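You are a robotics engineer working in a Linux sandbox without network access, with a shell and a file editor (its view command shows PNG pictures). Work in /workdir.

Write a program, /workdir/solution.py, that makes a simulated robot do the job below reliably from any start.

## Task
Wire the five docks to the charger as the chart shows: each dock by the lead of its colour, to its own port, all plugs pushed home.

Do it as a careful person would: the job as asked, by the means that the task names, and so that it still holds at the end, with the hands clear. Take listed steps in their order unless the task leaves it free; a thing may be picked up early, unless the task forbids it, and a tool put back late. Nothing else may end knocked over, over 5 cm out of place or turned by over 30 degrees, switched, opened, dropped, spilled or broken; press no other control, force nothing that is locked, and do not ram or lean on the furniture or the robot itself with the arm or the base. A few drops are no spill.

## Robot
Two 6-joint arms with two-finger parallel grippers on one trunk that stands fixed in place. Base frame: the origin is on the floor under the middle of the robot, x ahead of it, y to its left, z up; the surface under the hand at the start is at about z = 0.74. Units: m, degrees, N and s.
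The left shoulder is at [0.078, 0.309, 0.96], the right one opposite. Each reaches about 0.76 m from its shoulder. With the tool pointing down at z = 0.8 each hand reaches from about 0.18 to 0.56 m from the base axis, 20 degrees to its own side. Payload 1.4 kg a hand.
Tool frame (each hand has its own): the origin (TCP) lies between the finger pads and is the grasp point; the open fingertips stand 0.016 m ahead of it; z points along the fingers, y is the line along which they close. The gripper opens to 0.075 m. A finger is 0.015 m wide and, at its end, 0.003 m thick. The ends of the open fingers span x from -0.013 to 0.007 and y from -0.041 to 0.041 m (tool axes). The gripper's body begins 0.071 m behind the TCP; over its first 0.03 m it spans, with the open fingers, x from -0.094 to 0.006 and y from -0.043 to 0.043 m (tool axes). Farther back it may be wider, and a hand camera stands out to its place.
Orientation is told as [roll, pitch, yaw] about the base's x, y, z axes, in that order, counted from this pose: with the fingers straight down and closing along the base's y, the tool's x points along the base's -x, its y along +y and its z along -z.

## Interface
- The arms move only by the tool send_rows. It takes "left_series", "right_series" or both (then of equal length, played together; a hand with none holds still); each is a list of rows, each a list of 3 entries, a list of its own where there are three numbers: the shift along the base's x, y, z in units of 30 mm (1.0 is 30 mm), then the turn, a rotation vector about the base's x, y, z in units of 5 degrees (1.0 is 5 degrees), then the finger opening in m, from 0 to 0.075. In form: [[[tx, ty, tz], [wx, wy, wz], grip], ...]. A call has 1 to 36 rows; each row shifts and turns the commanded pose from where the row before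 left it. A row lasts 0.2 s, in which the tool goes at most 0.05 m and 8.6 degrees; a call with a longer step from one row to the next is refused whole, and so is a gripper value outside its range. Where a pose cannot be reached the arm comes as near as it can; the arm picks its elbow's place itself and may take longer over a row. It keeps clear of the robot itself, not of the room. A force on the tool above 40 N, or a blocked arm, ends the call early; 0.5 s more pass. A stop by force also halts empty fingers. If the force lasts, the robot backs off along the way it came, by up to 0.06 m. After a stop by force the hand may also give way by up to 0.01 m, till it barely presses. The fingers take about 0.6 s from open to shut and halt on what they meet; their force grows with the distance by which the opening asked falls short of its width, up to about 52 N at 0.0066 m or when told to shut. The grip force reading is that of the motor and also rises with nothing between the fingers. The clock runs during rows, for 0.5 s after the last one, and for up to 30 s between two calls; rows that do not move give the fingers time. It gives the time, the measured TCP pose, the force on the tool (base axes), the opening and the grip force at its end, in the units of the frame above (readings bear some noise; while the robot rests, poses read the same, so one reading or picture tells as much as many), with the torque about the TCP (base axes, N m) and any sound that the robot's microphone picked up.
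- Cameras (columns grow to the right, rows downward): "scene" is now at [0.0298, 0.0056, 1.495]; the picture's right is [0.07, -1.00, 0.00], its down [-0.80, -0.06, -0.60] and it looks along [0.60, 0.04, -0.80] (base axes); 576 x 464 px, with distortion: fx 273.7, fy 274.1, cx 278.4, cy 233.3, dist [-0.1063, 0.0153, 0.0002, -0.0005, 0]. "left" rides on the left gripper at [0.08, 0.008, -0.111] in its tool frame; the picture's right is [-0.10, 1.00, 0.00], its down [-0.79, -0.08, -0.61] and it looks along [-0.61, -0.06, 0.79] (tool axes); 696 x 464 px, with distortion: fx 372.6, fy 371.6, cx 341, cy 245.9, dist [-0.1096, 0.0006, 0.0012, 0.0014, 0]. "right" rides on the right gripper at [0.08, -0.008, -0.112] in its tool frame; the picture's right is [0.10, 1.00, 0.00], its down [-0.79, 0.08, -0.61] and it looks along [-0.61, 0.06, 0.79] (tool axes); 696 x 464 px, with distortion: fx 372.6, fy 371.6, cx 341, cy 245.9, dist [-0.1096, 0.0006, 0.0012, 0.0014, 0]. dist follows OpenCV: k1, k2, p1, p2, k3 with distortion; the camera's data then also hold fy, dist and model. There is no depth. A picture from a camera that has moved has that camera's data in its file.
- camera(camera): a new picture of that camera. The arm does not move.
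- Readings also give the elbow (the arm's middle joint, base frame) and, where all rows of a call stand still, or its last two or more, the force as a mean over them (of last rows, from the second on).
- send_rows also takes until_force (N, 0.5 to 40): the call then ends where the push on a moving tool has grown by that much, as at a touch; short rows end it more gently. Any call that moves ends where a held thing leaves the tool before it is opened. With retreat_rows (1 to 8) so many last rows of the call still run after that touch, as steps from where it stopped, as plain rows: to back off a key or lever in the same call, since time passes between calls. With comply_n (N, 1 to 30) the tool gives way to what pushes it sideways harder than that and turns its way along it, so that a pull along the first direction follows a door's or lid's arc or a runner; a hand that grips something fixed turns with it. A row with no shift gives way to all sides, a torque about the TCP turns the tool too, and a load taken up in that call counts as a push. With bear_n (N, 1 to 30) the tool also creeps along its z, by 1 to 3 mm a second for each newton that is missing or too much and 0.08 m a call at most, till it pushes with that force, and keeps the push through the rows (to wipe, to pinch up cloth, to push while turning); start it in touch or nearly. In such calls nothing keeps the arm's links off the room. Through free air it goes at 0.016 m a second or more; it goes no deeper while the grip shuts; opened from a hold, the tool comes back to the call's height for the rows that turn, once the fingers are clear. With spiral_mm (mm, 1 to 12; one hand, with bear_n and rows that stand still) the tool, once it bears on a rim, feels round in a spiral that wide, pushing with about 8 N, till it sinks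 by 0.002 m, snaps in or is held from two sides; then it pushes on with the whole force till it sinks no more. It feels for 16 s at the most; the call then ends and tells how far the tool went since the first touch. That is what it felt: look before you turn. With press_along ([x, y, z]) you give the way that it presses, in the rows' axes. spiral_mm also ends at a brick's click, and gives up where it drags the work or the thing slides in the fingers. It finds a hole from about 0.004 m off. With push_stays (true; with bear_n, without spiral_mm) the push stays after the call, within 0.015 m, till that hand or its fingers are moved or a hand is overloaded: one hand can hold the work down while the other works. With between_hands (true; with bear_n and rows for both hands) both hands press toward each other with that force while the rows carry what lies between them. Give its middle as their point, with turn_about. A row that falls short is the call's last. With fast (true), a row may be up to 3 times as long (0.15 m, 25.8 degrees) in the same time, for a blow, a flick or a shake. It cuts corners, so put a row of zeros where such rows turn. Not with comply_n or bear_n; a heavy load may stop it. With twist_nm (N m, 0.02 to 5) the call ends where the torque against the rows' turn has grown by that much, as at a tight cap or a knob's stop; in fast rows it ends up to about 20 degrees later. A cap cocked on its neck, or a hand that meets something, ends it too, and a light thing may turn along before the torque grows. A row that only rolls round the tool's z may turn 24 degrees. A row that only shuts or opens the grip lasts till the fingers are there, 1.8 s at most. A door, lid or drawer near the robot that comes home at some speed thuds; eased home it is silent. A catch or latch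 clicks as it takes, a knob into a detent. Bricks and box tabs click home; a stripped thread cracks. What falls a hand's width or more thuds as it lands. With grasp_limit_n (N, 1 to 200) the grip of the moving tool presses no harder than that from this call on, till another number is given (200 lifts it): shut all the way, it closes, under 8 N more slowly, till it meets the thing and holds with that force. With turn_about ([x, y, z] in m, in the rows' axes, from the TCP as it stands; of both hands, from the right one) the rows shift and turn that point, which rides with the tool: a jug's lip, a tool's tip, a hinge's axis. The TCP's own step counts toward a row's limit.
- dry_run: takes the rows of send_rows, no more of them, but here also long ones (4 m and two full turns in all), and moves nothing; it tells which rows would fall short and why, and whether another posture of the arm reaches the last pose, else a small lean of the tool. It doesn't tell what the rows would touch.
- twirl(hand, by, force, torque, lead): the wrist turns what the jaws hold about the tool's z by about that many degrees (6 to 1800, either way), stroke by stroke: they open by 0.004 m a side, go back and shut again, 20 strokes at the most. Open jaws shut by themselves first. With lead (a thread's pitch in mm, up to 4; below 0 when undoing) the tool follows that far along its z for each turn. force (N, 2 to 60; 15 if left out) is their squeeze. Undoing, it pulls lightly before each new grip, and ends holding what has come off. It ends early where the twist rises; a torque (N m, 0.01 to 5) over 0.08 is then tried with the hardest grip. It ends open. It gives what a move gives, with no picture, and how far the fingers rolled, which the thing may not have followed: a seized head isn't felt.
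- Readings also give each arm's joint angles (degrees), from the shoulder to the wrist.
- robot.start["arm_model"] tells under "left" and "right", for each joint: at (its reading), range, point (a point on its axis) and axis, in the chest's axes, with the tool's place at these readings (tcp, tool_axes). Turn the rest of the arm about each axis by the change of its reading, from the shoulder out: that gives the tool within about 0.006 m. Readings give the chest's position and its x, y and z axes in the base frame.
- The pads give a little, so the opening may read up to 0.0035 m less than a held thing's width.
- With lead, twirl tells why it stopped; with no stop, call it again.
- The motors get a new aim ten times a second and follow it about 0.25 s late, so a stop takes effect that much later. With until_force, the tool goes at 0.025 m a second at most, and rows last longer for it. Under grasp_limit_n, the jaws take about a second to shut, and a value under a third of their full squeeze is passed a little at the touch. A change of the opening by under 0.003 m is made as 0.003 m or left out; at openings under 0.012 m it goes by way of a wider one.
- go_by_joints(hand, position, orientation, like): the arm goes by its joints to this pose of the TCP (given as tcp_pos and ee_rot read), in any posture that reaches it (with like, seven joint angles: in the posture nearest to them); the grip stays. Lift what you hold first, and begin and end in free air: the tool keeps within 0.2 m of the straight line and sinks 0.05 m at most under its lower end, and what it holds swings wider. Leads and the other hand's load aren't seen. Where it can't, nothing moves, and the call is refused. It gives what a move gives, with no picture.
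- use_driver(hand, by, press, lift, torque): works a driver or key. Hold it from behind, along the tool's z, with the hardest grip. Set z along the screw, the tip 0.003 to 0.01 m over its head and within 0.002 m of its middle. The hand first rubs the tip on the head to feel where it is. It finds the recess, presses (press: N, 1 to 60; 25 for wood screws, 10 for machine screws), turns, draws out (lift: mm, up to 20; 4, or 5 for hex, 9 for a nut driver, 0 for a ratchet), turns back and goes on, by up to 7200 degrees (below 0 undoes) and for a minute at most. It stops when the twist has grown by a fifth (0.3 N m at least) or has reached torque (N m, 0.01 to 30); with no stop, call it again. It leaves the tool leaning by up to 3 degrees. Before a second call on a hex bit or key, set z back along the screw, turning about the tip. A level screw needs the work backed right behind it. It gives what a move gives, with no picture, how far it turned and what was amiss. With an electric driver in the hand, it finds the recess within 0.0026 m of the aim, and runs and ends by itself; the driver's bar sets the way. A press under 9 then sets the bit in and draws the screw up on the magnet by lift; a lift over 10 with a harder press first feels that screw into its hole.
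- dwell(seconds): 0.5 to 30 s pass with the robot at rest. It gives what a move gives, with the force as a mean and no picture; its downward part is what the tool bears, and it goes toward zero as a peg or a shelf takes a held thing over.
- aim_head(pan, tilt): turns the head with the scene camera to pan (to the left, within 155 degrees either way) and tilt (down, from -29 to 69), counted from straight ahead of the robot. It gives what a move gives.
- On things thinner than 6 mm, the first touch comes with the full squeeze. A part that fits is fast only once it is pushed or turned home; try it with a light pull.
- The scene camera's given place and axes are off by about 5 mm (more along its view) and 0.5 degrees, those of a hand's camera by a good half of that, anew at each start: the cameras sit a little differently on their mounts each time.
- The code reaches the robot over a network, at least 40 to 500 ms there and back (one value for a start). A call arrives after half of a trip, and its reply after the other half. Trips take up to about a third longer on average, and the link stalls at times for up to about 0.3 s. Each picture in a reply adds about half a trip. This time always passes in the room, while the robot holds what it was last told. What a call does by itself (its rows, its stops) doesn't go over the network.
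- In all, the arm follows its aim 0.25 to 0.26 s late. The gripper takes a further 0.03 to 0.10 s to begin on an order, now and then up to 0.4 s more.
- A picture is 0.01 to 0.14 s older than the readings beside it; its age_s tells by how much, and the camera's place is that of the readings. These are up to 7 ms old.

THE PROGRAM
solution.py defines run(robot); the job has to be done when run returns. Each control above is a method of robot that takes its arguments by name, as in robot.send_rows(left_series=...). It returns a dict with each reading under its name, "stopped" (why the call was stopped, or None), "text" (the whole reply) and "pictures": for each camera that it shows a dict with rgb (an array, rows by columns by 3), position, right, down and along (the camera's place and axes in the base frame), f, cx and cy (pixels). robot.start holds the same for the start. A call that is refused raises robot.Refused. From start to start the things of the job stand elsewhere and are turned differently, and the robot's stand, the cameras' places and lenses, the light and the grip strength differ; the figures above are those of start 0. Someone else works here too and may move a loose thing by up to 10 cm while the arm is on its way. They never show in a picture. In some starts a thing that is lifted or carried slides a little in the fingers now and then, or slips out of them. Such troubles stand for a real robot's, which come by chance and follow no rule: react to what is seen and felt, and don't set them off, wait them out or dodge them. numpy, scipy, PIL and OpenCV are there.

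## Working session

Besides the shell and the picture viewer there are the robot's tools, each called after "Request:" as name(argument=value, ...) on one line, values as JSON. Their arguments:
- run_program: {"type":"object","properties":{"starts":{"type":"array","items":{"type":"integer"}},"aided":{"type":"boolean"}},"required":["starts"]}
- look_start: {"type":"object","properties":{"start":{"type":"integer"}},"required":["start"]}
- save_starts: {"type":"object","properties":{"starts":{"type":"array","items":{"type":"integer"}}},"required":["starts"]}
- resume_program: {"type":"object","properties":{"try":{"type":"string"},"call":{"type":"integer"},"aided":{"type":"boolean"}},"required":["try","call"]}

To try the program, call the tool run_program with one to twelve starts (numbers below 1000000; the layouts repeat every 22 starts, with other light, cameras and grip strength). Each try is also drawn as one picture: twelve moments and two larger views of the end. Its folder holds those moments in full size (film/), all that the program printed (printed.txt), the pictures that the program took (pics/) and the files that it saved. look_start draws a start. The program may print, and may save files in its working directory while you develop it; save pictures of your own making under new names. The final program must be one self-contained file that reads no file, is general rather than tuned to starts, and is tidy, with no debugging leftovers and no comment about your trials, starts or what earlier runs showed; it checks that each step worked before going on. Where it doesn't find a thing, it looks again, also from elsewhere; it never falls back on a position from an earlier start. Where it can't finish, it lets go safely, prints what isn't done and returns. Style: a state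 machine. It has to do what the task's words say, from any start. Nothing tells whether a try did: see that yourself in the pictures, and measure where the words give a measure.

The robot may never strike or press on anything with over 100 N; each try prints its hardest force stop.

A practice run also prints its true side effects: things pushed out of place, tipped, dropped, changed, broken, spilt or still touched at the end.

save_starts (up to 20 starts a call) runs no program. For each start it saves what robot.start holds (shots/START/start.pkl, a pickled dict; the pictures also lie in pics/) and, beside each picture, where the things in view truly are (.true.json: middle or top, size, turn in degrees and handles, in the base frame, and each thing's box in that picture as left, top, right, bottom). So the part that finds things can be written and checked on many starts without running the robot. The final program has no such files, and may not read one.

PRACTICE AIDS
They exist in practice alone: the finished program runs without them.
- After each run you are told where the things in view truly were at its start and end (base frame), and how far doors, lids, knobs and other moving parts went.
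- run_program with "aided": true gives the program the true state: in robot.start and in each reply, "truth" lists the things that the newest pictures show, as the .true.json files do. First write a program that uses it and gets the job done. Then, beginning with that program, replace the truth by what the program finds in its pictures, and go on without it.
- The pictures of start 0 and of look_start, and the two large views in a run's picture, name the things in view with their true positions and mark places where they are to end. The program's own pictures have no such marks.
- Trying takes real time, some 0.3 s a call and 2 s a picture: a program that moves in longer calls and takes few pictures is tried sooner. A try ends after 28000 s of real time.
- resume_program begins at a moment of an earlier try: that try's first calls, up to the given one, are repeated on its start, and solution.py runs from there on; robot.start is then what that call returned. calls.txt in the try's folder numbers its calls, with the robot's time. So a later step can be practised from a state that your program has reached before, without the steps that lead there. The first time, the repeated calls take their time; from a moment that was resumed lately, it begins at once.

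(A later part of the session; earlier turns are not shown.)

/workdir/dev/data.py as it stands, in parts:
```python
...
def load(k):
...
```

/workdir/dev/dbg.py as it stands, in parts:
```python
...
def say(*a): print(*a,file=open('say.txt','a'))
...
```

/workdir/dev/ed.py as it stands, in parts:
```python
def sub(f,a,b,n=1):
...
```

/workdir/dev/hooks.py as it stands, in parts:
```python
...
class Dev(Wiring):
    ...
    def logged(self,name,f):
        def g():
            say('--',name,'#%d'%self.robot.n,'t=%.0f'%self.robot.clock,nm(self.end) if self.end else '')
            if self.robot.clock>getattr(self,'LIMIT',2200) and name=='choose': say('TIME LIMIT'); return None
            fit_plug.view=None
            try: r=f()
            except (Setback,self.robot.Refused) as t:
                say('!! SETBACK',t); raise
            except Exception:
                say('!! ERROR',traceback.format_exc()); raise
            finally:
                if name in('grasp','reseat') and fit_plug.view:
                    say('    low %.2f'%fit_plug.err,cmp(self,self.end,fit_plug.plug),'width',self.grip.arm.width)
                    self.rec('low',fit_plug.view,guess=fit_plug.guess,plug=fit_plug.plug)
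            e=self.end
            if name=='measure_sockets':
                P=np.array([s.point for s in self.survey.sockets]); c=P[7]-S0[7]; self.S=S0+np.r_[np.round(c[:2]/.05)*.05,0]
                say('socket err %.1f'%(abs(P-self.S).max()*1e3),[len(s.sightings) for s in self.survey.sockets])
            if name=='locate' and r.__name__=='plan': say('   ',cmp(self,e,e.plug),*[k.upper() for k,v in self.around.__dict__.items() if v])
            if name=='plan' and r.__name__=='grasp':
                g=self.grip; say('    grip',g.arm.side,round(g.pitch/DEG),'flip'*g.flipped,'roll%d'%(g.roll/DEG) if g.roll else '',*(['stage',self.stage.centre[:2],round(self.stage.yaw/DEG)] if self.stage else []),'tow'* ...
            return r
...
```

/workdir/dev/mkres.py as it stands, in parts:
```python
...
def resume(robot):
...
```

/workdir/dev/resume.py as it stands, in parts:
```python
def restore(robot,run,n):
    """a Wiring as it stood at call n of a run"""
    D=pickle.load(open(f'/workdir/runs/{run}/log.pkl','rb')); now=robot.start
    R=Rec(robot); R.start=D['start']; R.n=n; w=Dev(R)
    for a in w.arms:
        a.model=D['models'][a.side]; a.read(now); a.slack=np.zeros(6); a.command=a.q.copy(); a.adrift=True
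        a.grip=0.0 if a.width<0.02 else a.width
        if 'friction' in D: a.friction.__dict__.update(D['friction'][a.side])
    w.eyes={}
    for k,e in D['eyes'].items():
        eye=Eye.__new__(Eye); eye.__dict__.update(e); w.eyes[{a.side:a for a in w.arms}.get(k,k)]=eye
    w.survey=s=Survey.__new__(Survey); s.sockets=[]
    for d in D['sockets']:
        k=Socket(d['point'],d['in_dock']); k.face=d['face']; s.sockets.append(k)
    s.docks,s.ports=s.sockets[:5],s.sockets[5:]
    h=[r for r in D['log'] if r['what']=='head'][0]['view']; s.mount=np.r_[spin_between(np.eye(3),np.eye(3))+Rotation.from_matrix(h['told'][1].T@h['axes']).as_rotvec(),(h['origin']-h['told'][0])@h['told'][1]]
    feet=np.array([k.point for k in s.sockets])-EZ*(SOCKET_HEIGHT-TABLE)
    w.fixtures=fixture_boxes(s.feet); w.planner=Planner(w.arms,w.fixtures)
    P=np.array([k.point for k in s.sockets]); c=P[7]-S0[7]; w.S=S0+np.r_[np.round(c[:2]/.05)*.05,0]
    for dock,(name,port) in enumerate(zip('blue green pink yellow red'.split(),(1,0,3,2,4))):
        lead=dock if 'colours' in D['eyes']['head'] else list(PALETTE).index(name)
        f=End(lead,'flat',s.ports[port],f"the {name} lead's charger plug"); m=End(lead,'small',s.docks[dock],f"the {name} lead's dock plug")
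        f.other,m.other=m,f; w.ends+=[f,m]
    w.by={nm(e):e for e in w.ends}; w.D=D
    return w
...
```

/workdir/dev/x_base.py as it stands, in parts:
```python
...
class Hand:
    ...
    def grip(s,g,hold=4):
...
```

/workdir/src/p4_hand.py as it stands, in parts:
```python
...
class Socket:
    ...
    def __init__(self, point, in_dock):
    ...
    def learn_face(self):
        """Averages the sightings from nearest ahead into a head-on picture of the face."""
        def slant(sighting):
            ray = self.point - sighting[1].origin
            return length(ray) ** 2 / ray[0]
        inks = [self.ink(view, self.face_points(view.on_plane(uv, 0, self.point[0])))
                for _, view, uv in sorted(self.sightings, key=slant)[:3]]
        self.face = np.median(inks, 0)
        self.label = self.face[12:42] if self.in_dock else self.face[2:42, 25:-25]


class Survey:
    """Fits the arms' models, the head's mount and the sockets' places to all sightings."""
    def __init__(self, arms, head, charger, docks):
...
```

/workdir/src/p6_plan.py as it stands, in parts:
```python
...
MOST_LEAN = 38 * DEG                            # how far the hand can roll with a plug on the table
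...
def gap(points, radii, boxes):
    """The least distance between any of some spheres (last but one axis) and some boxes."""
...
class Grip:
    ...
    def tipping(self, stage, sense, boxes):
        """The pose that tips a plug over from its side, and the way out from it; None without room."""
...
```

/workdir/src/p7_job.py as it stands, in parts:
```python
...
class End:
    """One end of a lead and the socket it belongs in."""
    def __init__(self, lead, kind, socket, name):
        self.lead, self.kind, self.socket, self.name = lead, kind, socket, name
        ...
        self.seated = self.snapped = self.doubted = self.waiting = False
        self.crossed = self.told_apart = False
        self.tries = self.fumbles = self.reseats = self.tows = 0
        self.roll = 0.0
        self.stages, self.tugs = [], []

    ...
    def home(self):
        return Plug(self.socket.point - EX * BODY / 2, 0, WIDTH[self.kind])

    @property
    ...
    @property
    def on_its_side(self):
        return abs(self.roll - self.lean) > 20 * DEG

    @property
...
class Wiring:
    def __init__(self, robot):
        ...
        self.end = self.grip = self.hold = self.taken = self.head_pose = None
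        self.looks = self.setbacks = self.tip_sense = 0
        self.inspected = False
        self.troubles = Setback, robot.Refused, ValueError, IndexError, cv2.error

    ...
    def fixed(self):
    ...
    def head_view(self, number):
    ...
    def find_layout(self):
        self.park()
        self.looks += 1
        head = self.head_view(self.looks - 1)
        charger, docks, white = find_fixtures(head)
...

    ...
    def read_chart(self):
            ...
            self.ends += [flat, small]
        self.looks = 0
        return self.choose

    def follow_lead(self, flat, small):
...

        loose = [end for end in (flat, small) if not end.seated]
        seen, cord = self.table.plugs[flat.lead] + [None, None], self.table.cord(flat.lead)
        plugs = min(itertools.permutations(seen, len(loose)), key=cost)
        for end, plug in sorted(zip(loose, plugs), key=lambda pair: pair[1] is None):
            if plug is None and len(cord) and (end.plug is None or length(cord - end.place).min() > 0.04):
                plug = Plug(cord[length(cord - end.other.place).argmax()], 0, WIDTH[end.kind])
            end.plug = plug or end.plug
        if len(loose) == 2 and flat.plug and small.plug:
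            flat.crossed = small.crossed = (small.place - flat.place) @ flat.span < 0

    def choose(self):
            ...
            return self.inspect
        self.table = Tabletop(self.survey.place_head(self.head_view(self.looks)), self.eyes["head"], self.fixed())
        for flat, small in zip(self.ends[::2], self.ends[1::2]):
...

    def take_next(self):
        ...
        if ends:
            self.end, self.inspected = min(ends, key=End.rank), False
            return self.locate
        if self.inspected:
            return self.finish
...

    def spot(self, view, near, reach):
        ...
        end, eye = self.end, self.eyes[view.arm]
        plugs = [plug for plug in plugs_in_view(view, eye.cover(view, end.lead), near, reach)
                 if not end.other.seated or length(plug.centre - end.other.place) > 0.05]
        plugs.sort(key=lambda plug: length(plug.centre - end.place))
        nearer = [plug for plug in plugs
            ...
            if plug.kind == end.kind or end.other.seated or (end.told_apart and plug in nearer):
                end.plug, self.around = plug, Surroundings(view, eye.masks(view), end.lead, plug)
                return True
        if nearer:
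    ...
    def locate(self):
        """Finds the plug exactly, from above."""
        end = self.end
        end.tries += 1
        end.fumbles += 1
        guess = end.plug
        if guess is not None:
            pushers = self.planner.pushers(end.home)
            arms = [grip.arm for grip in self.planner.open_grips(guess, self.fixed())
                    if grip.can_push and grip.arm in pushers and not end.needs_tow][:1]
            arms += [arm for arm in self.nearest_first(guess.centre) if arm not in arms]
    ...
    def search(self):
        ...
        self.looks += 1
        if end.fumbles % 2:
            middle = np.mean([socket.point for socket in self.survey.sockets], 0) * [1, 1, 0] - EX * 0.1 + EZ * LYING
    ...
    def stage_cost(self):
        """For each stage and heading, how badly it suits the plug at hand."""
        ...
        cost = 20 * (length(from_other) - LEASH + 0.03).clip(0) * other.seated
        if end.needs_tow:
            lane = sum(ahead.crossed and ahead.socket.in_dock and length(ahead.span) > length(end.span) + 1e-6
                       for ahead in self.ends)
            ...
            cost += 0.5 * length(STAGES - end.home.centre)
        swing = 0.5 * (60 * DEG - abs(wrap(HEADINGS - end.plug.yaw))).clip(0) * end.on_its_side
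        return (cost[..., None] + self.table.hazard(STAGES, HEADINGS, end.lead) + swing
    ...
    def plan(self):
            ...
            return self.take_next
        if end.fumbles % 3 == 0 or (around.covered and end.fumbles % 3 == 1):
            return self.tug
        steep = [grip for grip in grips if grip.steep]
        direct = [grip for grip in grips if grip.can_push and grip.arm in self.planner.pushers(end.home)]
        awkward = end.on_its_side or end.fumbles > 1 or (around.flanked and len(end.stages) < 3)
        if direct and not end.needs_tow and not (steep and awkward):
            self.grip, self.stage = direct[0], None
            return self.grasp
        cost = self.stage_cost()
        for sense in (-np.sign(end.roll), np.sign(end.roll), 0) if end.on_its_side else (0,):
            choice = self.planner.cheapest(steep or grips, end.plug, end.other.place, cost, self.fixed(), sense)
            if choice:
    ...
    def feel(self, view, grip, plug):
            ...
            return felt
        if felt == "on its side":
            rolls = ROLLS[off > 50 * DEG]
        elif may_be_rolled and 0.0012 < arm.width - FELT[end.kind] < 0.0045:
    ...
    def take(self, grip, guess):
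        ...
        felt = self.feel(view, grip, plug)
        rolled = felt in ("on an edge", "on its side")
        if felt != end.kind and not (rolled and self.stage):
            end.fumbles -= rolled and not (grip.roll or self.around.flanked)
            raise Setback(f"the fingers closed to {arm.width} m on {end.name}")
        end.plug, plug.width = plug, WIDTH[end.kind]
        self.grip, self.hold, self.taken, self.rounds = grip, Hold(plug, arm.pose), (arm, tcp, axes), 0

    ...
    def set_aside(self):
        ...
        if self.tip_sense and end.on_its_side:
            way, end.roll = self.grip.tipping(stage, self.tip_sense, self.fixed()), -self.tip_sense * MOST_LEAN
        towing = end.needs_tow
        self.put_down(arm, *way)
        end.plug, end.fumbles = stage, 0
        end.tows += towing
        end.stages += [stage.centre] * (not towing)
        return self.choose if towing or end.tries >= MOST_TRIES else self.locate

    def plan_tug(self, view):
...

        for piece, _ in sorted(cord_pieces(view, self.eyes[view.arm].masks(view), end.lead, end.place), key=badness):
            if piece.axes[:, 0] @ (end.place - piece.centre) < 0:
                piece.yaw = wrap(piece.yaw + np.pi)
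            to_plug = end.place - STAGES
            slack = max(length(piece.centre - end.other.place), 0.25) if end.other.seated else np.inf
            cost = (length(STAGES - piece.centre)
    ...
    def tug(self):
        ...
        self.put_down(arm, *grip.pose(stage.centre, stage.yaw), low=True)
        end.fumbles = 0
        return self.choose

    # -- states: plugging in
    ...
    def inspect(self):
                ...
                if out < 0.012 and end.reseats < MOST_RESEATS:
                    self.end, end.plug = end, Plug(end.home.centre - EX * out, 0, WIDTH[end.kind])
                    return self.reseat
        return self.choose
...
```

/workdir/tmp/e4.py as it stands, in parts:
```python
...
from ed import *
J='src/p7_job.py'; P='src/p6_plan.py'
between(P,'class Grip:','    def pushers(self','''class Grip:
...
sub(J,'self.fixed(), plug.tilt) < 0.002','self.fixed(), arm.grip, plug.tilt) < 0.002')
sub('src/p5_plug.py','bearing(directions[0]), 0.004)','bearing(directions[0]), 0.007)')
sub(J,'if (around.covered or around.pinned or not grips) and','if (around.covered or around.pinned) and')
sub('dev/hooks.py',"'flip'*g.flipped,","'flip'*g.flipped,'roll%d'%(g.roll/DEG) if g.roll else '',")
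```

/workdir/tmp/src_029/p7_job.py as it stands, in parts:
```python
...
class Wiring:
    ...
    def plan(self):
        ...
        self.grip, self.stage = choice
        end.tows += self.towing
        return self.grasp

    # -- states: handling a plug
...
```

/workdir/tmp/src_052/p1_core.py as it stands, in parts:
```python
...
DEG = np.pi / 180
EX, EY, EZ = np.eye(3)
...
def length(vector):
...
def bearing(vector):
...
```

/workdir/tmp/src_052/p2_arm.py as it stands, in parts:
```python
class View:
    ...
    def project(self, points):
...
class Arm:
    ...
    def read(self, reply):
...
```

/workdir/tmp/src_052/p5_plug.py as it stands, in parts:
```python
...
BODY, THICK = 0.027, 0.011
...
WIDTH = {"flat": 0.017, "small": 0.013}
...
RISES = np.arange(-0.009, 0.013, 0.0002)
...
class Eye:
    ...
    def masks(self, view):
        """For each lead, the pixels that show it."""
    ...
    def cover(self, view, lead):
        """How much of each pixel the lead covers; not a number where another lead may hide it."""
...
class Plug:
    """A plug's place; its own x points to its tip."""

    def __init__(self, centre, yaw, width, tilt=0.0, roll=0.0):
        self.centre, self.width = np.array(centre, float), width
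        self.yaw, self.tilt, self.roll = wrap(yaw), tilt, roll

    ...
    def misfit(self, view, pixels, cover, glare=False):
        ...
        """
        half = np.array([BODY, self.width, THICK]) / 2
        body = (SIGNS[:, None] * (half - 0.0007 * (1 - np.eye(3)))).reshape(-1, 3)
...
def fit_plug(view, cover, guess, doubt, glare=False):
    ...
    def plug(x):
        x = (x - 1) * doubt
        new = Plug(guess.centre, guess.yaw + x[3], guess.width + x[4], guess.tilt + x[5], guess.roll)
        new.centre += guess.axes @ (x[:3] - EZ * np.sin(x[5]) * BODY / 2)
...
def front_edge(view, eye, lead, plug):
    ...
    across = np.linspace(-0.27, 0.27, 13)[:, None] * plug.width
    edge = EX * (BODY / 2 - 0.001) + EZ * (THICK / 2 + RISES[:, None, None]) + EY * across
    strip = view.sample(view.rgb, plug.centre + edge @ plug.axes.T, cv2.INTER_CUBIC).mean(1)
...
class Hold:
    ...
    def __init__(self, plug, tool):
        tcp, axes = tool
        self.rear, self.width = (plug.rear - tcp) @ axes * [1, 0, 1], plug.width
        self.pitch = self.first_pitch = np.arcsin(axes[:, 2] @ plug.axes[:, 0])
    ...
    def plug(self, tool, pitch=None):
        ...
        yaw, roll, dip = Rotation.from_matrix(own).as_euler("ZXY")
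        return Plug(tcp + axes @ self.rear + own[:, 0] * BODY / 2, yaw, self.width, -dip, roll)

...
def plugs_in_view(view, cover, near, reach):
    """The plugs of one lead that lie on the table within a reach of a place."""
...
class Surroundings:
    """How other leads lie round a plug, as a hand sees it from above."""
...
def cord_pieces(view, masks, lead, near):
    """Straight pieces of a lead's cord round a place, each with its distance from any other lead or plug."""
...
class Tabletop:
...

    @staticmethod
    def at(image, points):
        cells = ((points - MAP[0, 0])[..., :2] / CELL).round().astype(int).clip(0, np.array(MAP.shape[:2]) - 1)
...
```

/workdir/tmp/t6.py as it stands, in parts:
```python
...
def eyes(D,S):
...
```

View /workdir/tmp/a.png

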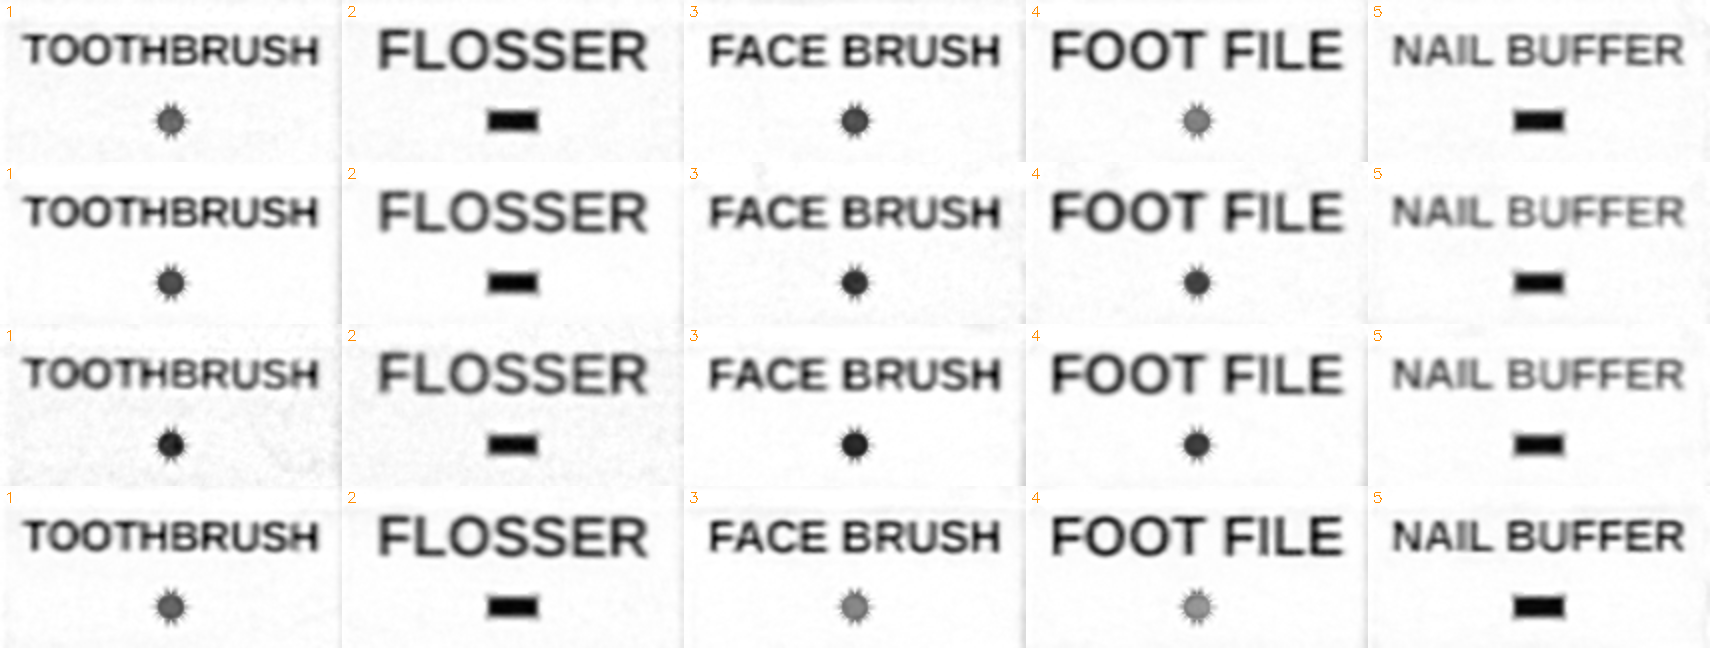

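```bash
cd /workdir && cat > tmp/s2.py <<'EOF'
import pickle,glob,re,os,numpy as np
for d in sorted(glob.glob('/workdir/runs/03[56]_*')+glob.glob('/workdir/runs/041_*')+glob.glob('/workdir/runs/05[2-9]_*')):
    if not os.path.exists(d+'/log.pkl'): continue
    S=open(d+'/say.txt').read()
    D=pickle.load(open(d+'/log.pkl','rb')); L=D['log']; o=[]
    c=D['sockets'][7]['point']; dx=round((c[0]-.565)/.05)*.05; dy=round((c[1]+.005)/.05)*.05
    H=[r for r in L if r['what']=='head' and 'all' in r]
    for n,name in re.findall(r'-- carry #(\d+) t=\d+ ([GB]s)',S):
        col={'B':'blue','G':'green'}[name[0]]
        a=[r for r in H if r['n']<int(n)][-1:]; b=[r for r in H if r['n']>int(n)][:1]
        if not(a and b): continue
        f=lambda r,k:r[0]['all'][f'{col} {k} plug']
        P=lambda t:'(%.2f %.2f %4d h%d)'%(t['centre'][0]-dx,t['centre'][1]-dy,(t['yaw']+90+180)%360-180,np.ptp(t['foot_top_z'])*1e3)
        o.append(f"{name} {P(f(a,'flat'))}>{P(f(b,'flat'))}")
    print(os.path.basename(d).ljust(13),'%5.2f %5.2f'%(dx,dy),' | '.join(o))
EOF
python3 tmp/s2.py
```

```text
035_start0     0.00  0.00 Bs (0.40 0.55   57 h15)>(0.41 0.55   34 h15) | Gs (0.36 0.55   99 h11)>(0.36 0.56   44 h11)
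035_start2     0.00  0.15 Bs (0.39 0.51   82 h11)>(0.40 0.51 -146 h11) | Gs (0.35 0.51   67 h11)>(0.35 0.52   37 h12)
035_start4    -0.10  0.00 Bs (0.40 0.57  105 h11)>(0.40 0.60   36 h16) | Gs (0.35 0.60  114 h11)>(0.35 0.64   51 h11)
035_start5     0.00  0.00 Bs (0.39 0.55   71 h11)>(0.40 0.55   95 h11) | Bs (0.40 0.55   95 h11)>(0.40 0.53   98 h11) | Bs (0.40 0.53   98 h11)>(0.40 0.47   57 h11) | Gs (0.34 0.57   61 h11)>(0.34 0.57   50 h11)
035_start6    -0.05  0.05 Bs (0.39 0.52   75 h11)>(0.40 0.54   20 h14) | Gs (0.35 0.58   68 h11)>(0.35 0.58   51 h11)
035_start7    -0.05  0.10 Bs (0.39 0.53   82 h11)>(0.41 0.54 -132 h11) | Gs (0.36 0.53   69 h11)>(0.36 0.54   42 h11)
036_start10    0.00 -0.05 Bs (0.39 0.53   76 h11)>(0.40 0.54 -127 h11) | Gs (0.34 0.53   88 h11)>(0.34 0.55   43 h11)
036_start11    0.00  0.00 Bs (0.39 0.54   75 h11)>(0.40 0.55   92 h17) | Gs (0.35 0.57   66 h11)>(0.35 0.59   50 h11)
036_start12   -0.05  0.15 Bs (0.39 0.41  101 h11)>(0.40 0.41   41 h11) | Gs (0.35 0.44   68 h11)>(0.34 0.45   26 h11)
036_start13   -0.05  0.00 Bs (0.39 0.54   75 h11)>(0.41 0.54 -139 h11) | Gs (0.35 0.57   79 h11)>(0.35 0.60   55 h11)
036_start14    0.00 -0.05 Bs (0.40 0.55   53 h11)>(0.41 0.54   74 h17) | Gs (0.34 0.54   68 h11)>(0.34 0.56   45 h11)Traceback (most recent call last):
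  File "/workdir/tmp/s2.py", line 6, in <module>
    c=D['sockets'][7]['point']; dx=round((c[0]-.565)/.05)*.05; dy=round((c[1]+.005)/.05)*.05
      ~^^^^^^^^^^^
KeyError: 'sockets'
```

```bash
cd /workdir && cat dev/data.py; python3 tmp/hv.py 2 052_start227:688,724,738,775,789,835,917,966,998,1029
```

```text
import pickle,sys,glob,os
for f in sorted(glob.glob('/workdir/src/p*.py')): exec(compile(open(f).read(),f,'exec'))
sys.path.insert(0,'/workdir/dev')
from sheet import sheet
np.set_printoptions(precision=4,suppress=True,linewidth=200)
LAY=pickle.load(open('/workdir/tmp/lay.pkl','rb'))
STARTS=[1,2,3,4,6,8,9,10,13,17]
class Fake:
    def __init__(s,start): s.start=start
def load(k):
    D=pickle.load(open(f'/workdir/runs/024_start{k}/data.pkl','rb')); out=dict(scene=[],left=[],right=[],d=D['d'],start=D['start'])
    out['arms']={s:Arm(Fake(D['start']),s) for s in SIDES}
    for s,tag,p in D['log']:
        p['rgb']=cv2.imdecode(p['rgb'],1)
        if s=='scene': v=View(p)
        else:
            v=View.__new__(View); v.__dict__.update(p); out['arms'][s].place(v)
        v.tag=tag; out[s].append(v)
    return out
def bgr(a): return np.ascontiguousarray(a[...,::-1])
def loadlog(run):
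    D=pickle.load(open(f'/workdir/runs/{run}/log.pkl','rb'))
    D['arms']={s:Arm(Fake(D['start']),s) for s in SIDES}
    for s in SIDES: D['arms'][s].model=D['models'][s]
    D['eye']={}
    for k,e in D.get('eyes',{}).items():
        D['eye'][k]=Eye.__new__(Eye); D['eye'][k].__dict__.update(e)
    def mk(d):
        p=Plug.__new__(Plug); p.__dict__.update(d); return p
    for r in D['log']:
        v=View.__new__(View); v.__dict__.update(r['view']); v.rgb=cv2.imdecode(v.rgb,1); r['side']=v.arm; v.arm=D['arms'].get(v.arm); r.setdefault('held',r.get('what')=='hold'); r['view']=v
        for k in('guess','plug'):
            if k in r: r[k]=mk(r[k])
    return D
def crop(v,point,half=60,z=4,img=None,plugs=()):
    img=v.rgb if img is None else img
    c=v.project(point).round().astype(int)
    M=np.array([[z,0,-z*(c[0]-half)],[0,z,-z*(c[1]-half)]],float)
    out=cv2.warpAffine(img,M,(2*half*z,2*half*z),flags=cv2.INTER_CUBIC)
    out=bgr(out) if out.ndim==3 else cv2.cvtColor((out.clip(0,1)*255).astype(np.uint8),cv2.COLOR_GRAY2BGR)
    for p,col in plugs:
        for part in (SIGNS*np.array([BODY,p.width,THICK])/2,BOOT):
            uv=(v.project(p.centre+part@p.axes.T)-c+half)*z
            cv2.polylines(out,[cv2.convexHull(uv.round().astype(np.int32))],True,col,1)
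    return out
```

View /workdir/tmp/a.png

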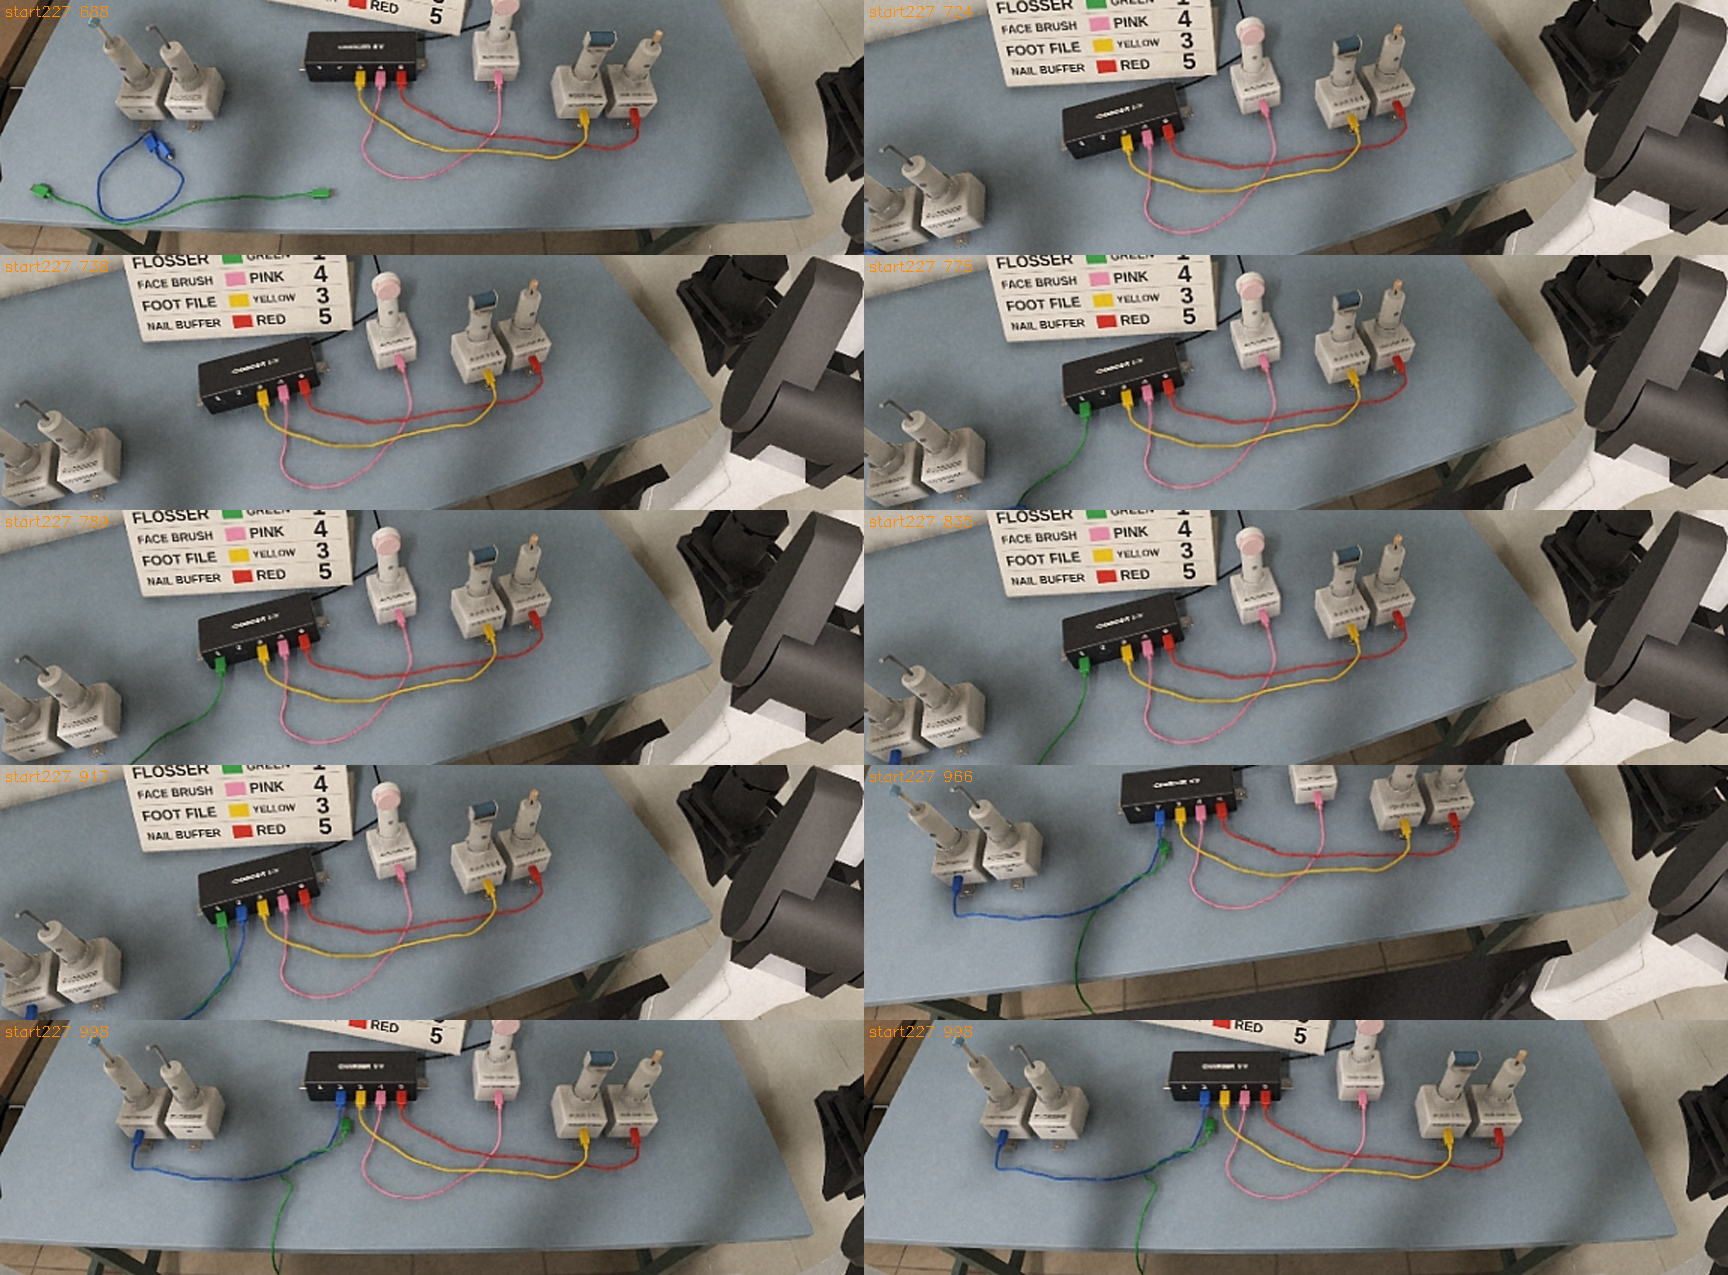

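```bash
cd /workdir && cat > tmp/e.py <<'EOF'
exec(open('/workdir/dev/ed.py').read())
f='src/p4_hand.py'
sub(f,"""        self.label = self.face[12:42] if self.in_dock else self.face[2:42, 25:-25]
""","""        self.label = self.face[12:42] if self.in_dock else self.face[2:42, 25:-25]
        mouth = self.face[58:63, self.face.shape[1] // 2:].mean(0)
        self.round = self.in_dock and mouth[9:12].mean() < mouth[:3].mean() / 2
""")
f='src/p5_plug.py'
sub(f,"""    def __init__(self, centre, yaw, width, tilt=0.0, roll=0.0):
        self.centre, self.width = np.array(centre, float), width
""","""    def __init__(self, centre, yaw, width, tilt=0.0, roll=0.0, thick=THICK):
        self.centre, self.width, self.thick = np.array(centre, float), width, thick
""")
sub(f,"half = np.array([BODY, self.width, THICK]) / 2","half = np.array([BODY, self.width, self.thick]) / 2")
sub(f,"guess.tilt + x[5], guess.roll)","guess.tilt + x[5], guess.roll, guess.thick)")
sub(f,"EZ * (THICK / 2 + RISES[:, None, None])","EZ * (plug.thick / 2 + RISES[:, None, None])")
sub(f,"self.rear, self.width = (plug.rear - tcp) @ axes * [1, 0, 1], plug.width","self.rear, self.width, self.thick = (plug.rear - tcp) @ axes * [1, 0, 1], plug.width, plug.thick")
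sub(f,"yaw, self.width, -dip, roll)","yaw, self.width, -dip, roll, self.thick)")
sub(f,'''    @staticmethod
    def at(image, points):''','''    def free_end(self, lead, last_place, other_end):
        """Where a plug that does not show is: past the table's edge, covered in its place or at its cord's end."""
        cord = self.cord(lead)
        brink = cord[self.at(self.inland, cord) < 0.012]
        if not len(cord) or (not len(brink) and last_place is not None and length(cord - last_place).min() < 0.04):
            return None
        points = brink if len(brink) else cord
        return points[length(points - other_end).argmax()]

    @staticmethod
    def at(image, points):''')
f='src/p7_job.py'
sub(f,"""        self.crossed = self.told_apart = False
        self.tries = self.fumbles = self.reseats = self.tows = 0
""","""        self.crossed = self.told_apart = self.seen = self.tug_failed = self.on_side = False
        self.tries = self.fumbles = self.reseats = self.tows = self.tips = 0
""")
sub(f,"""        return Plug(self.socket.point - EX * BODY / 2, 0, WIDTH[self.kind])
""","""        width, thick = (THICK, WIDTH[self.kind]) if self.on_side else (WIDTH[self.kind], THICK)
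        return Plug(self.socket.point - EX * BODY / 2, 0, width, thick=thick)
""")
sub(f,"""    def on_its_side(self):
        return abs(self.roll - self.lean) > 20 * DEG
""","""    def needs_tipping(self):
        return abs(self.roll - self.lean) > 20 * DEG
""")
s=open(f).read().replace('end.on_its_side','end.needs_tipping'); open(f,'w').write(s)
sub(f,"""        self.looks = self.setbacks = self.tip_sense = 0
        self.inspected = False
""","""        self.looks = self.setbacks = self.tip_sense = 0
        self.inspected = self.towing = False
""")
sub(f,"""        self.looks = 0
        return self.choose
""","""        return self.choose
""")
sub(f,"""        seen, cord = self.table.plugs[flat.lead] + [None, None], self.table.cord(flat.lead)
""","""        seen = self.table.plugs[flat.lead] + [None, None]
""")
sub(f,"""            if plug is None and len(cord) and (end.plug is None or length(cord - end.place).min() > 0.04):
                plug = Plug(cord[length(cord - end.other.place).argmax()], 0, WIDTH[end.kind])
            end.plug = plug or end.plug
""","""            point = None if plug else self.table.free_end(end.lead, end.plug and end.place, end.other.place)
            if point is not None:
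                plug = Plug(point, bearing(point - end.other.place), WIDTH[end.kind])
            end.plug = plug or end.plug
""")
sub(f,"self.head_view(self.looks)), self.eyes","self.head_view(0)), self.eyes")
sub(f,"""            self.end, self.inspected = min(ends, key=End.rank), False
""","""            self.end, self.inspected = min(ends, key=End.rank), False
            self.towing = self.end.needs_tow
""")
sub(f,"""        plugs = [plug for plug in plugs_in_view(view, eye.cover(view, end.lead), near, reach)
                 if not end.other.seated or length(plug.centre - end.other.place) > 0.05]
""","""        plugs = plugs_in_view(view, eye.cover(view, end.lead), near, reach)
        if end.other.seated:
            plugs = [plug for plug in plugs if length(view.project(plug.centre) - view.project(end.other.place)) > 30
                     and gap(plug.centre[None], 0, self.fixtures[:1] + self.fixtures[5::3]) > 0]
""")
sub(f,"""                end.plug, self.around = plug, Surroundings(view, eye.masks(view), end.lead, plug)
""","""                end.plug, end.seen = plug, True
                self.around = Surroundings(view, eye.masks(view), end.lead, plug)
""")
sub(f,"""        guess = end.plug
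        if guess is not None:""","""        guess, end.seen = end.plug, False
        if guess is not None:""")
sub(f,"grip.arm in pushers and not end.needs_tow][:1]","grip.arm in pushers and not self.towing][:1]")
sub(f,"""        self.looks += 1
        if end.fumbles % 2:""","""        if end.fumbles % 2:""")
sub(f,"""        if end.needs_tow:
            lane""","""        if self.towing:
            lane""")
sub(f,"""        if end.fumbles % 3 == 0 or (around.covered and end.fumbles % 3 == 1):
            return self.tug
""","""        if end.fumbles % 3 == 0 or (around.covered and not end.tug_failed):
            return self.tug
        end.tug_failed = False
""")
sub(f,"if direct and not end.needs_tow and not","if direct and not self.towing and not")
sub(f,"""        cost = self.stage_cost()
        for sense in (-np.sign(end.roll), np.sign(end.roll), 0) if end.needs_tipping else (0,):
""","""        cost, first = self.stage_cost(), np.sign(end.roll) * (1 if end.tips % 2 else -1)
        for sense in (first, -first, 0) if end.needs_tipping else (0,):
""")
sub(f,"""        if felt == "on its side":
            rolls""","""        if felt == "on its side" and not end.socket.round:
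            rolls""")
sub(f,"""        rolled = felt in ("on an edge", "on its side")
        if felt != end.kind and not (rolled and self.stage):
""","""        rolled, end.on_side = felt in ("on an edge", "on its side"), felt == "on its side"
        if felt != end.kind and not (end.on_side and end.socket.round) and not (rolled and self.stage):
""")
sub(f,"""        end.plug, plug.width = plug, WIDTH[end.kind]
""","""        end.plug, plug.width, plug.thick = plug, end.home.width, end.home.thick
""")
sub(f,"""            way, end.roll = self.grip.tipping(stage, self.tip_sense, self.fixed()), -self.tip_sense * MOST_LEAN
        towing = end.needs_tow
""","""            way, end.roll, end.tips = self.grip.tipping(stage, self.tip_sense, self.fixed()), 0.0, end.tips + 1
""")
sub(f,"""        end.tows += towing
        end.stages += [stage.centre] * (not towing)
        return self.choose if towing or""","""        end.tows += self.towing
        end.stages += [stage.centre] * (not self.towing)
        return self.choose if self.towing or""")
sub(f,"""        for piece, _ in sorted(cord_pieces(view, self.eyes[view.arm].masks(view), end.lead, end.place), key=badness):
            if piece.axes""","""        for piece, _ in sorted(cord_pieces(view, self.eyes[view.arm].masks(view), end.lead, end.place), key=badness):
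            if self.table.at(self.table.inland, piece.centre) < 0.015:
                continue
            if piece.axes""")
sub(f,"max(length(piece.centre - end.other.place), 0.25) if","max(length(piece.centre - end.other.place), 0.25 * end.seen) if")
sub(f,"""        end = self.end
        if end.plug is None:
""","""        end = self.end
        end.tug_failed = True
        if end.plug is None:
""")
sub(f,"""        end.fumbles = 0
        return self.choose
""","""        end.fumbles, end.tug_failed = 0, False
        return self.choose
""")
sub(f,"Plug(end.home.centre - EX * out, 0, WIDTH[end.kind])\n","end.home\n                    end.plug.centre[0] -= out\n")
sub('dev/hooks.py',"'tow'*int(e.needs_tow)","'tow'*int(self.towing)")
sub('dev/resume.py',"k.face=d['face'];","k.face=d['face']; m=k.face[58:63,k.face.shape[1]//2:].mean(0); k.round=k.in_dock and m[9:12].mean()<m[:3].mean()/2;")
sub('dev/data.py',"p=Plug.__new__(Plug); p.__dict__.update(d)","p=Plug.__new__(Plug); p.thick=THICK; p.__dict__.update(d)")
EOF
python3 tmp/e.py; grep -n "fixtures\[:1\]" src/p7_job.py; python3 - <<'EOF'
import pickle,glob,numpy as np
R=[]
for d in sorted(glob.glob('/workdir/runs/052_*')+glob.glob('/workdir/runs/041_*')):
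    D=pickle.load(open(d+'/log.pkl','rb'))
    R.append([(lambda m:m[9:12].mean()/m[:3].mean())(s['face'][58:63,s['face'].shape[1]//2:].mean(0)) for s in D['sockets'][:5]])
R=np.array(R); print(R.min(0).round(2),R.max(0).round(2))
EOF
sed -n 274,279p runs/052_start227/calls.txt | cut -c1-200
```

```text
284:                     and gap(plug.centre[None], 0, self.fixtures[:1] + self.fixtures[5::3]) > 0]
[0.05 0.87 0.04 0.04 0.88] [0.15 0.99 0.12 0.13 1.02]
274 610.9 s camera
275 614.8 s send_rows
276 614.9 s camera
277 619.8 s send_rows
278 621.4 s send_rows
279 622.1 s go_by_joints
```

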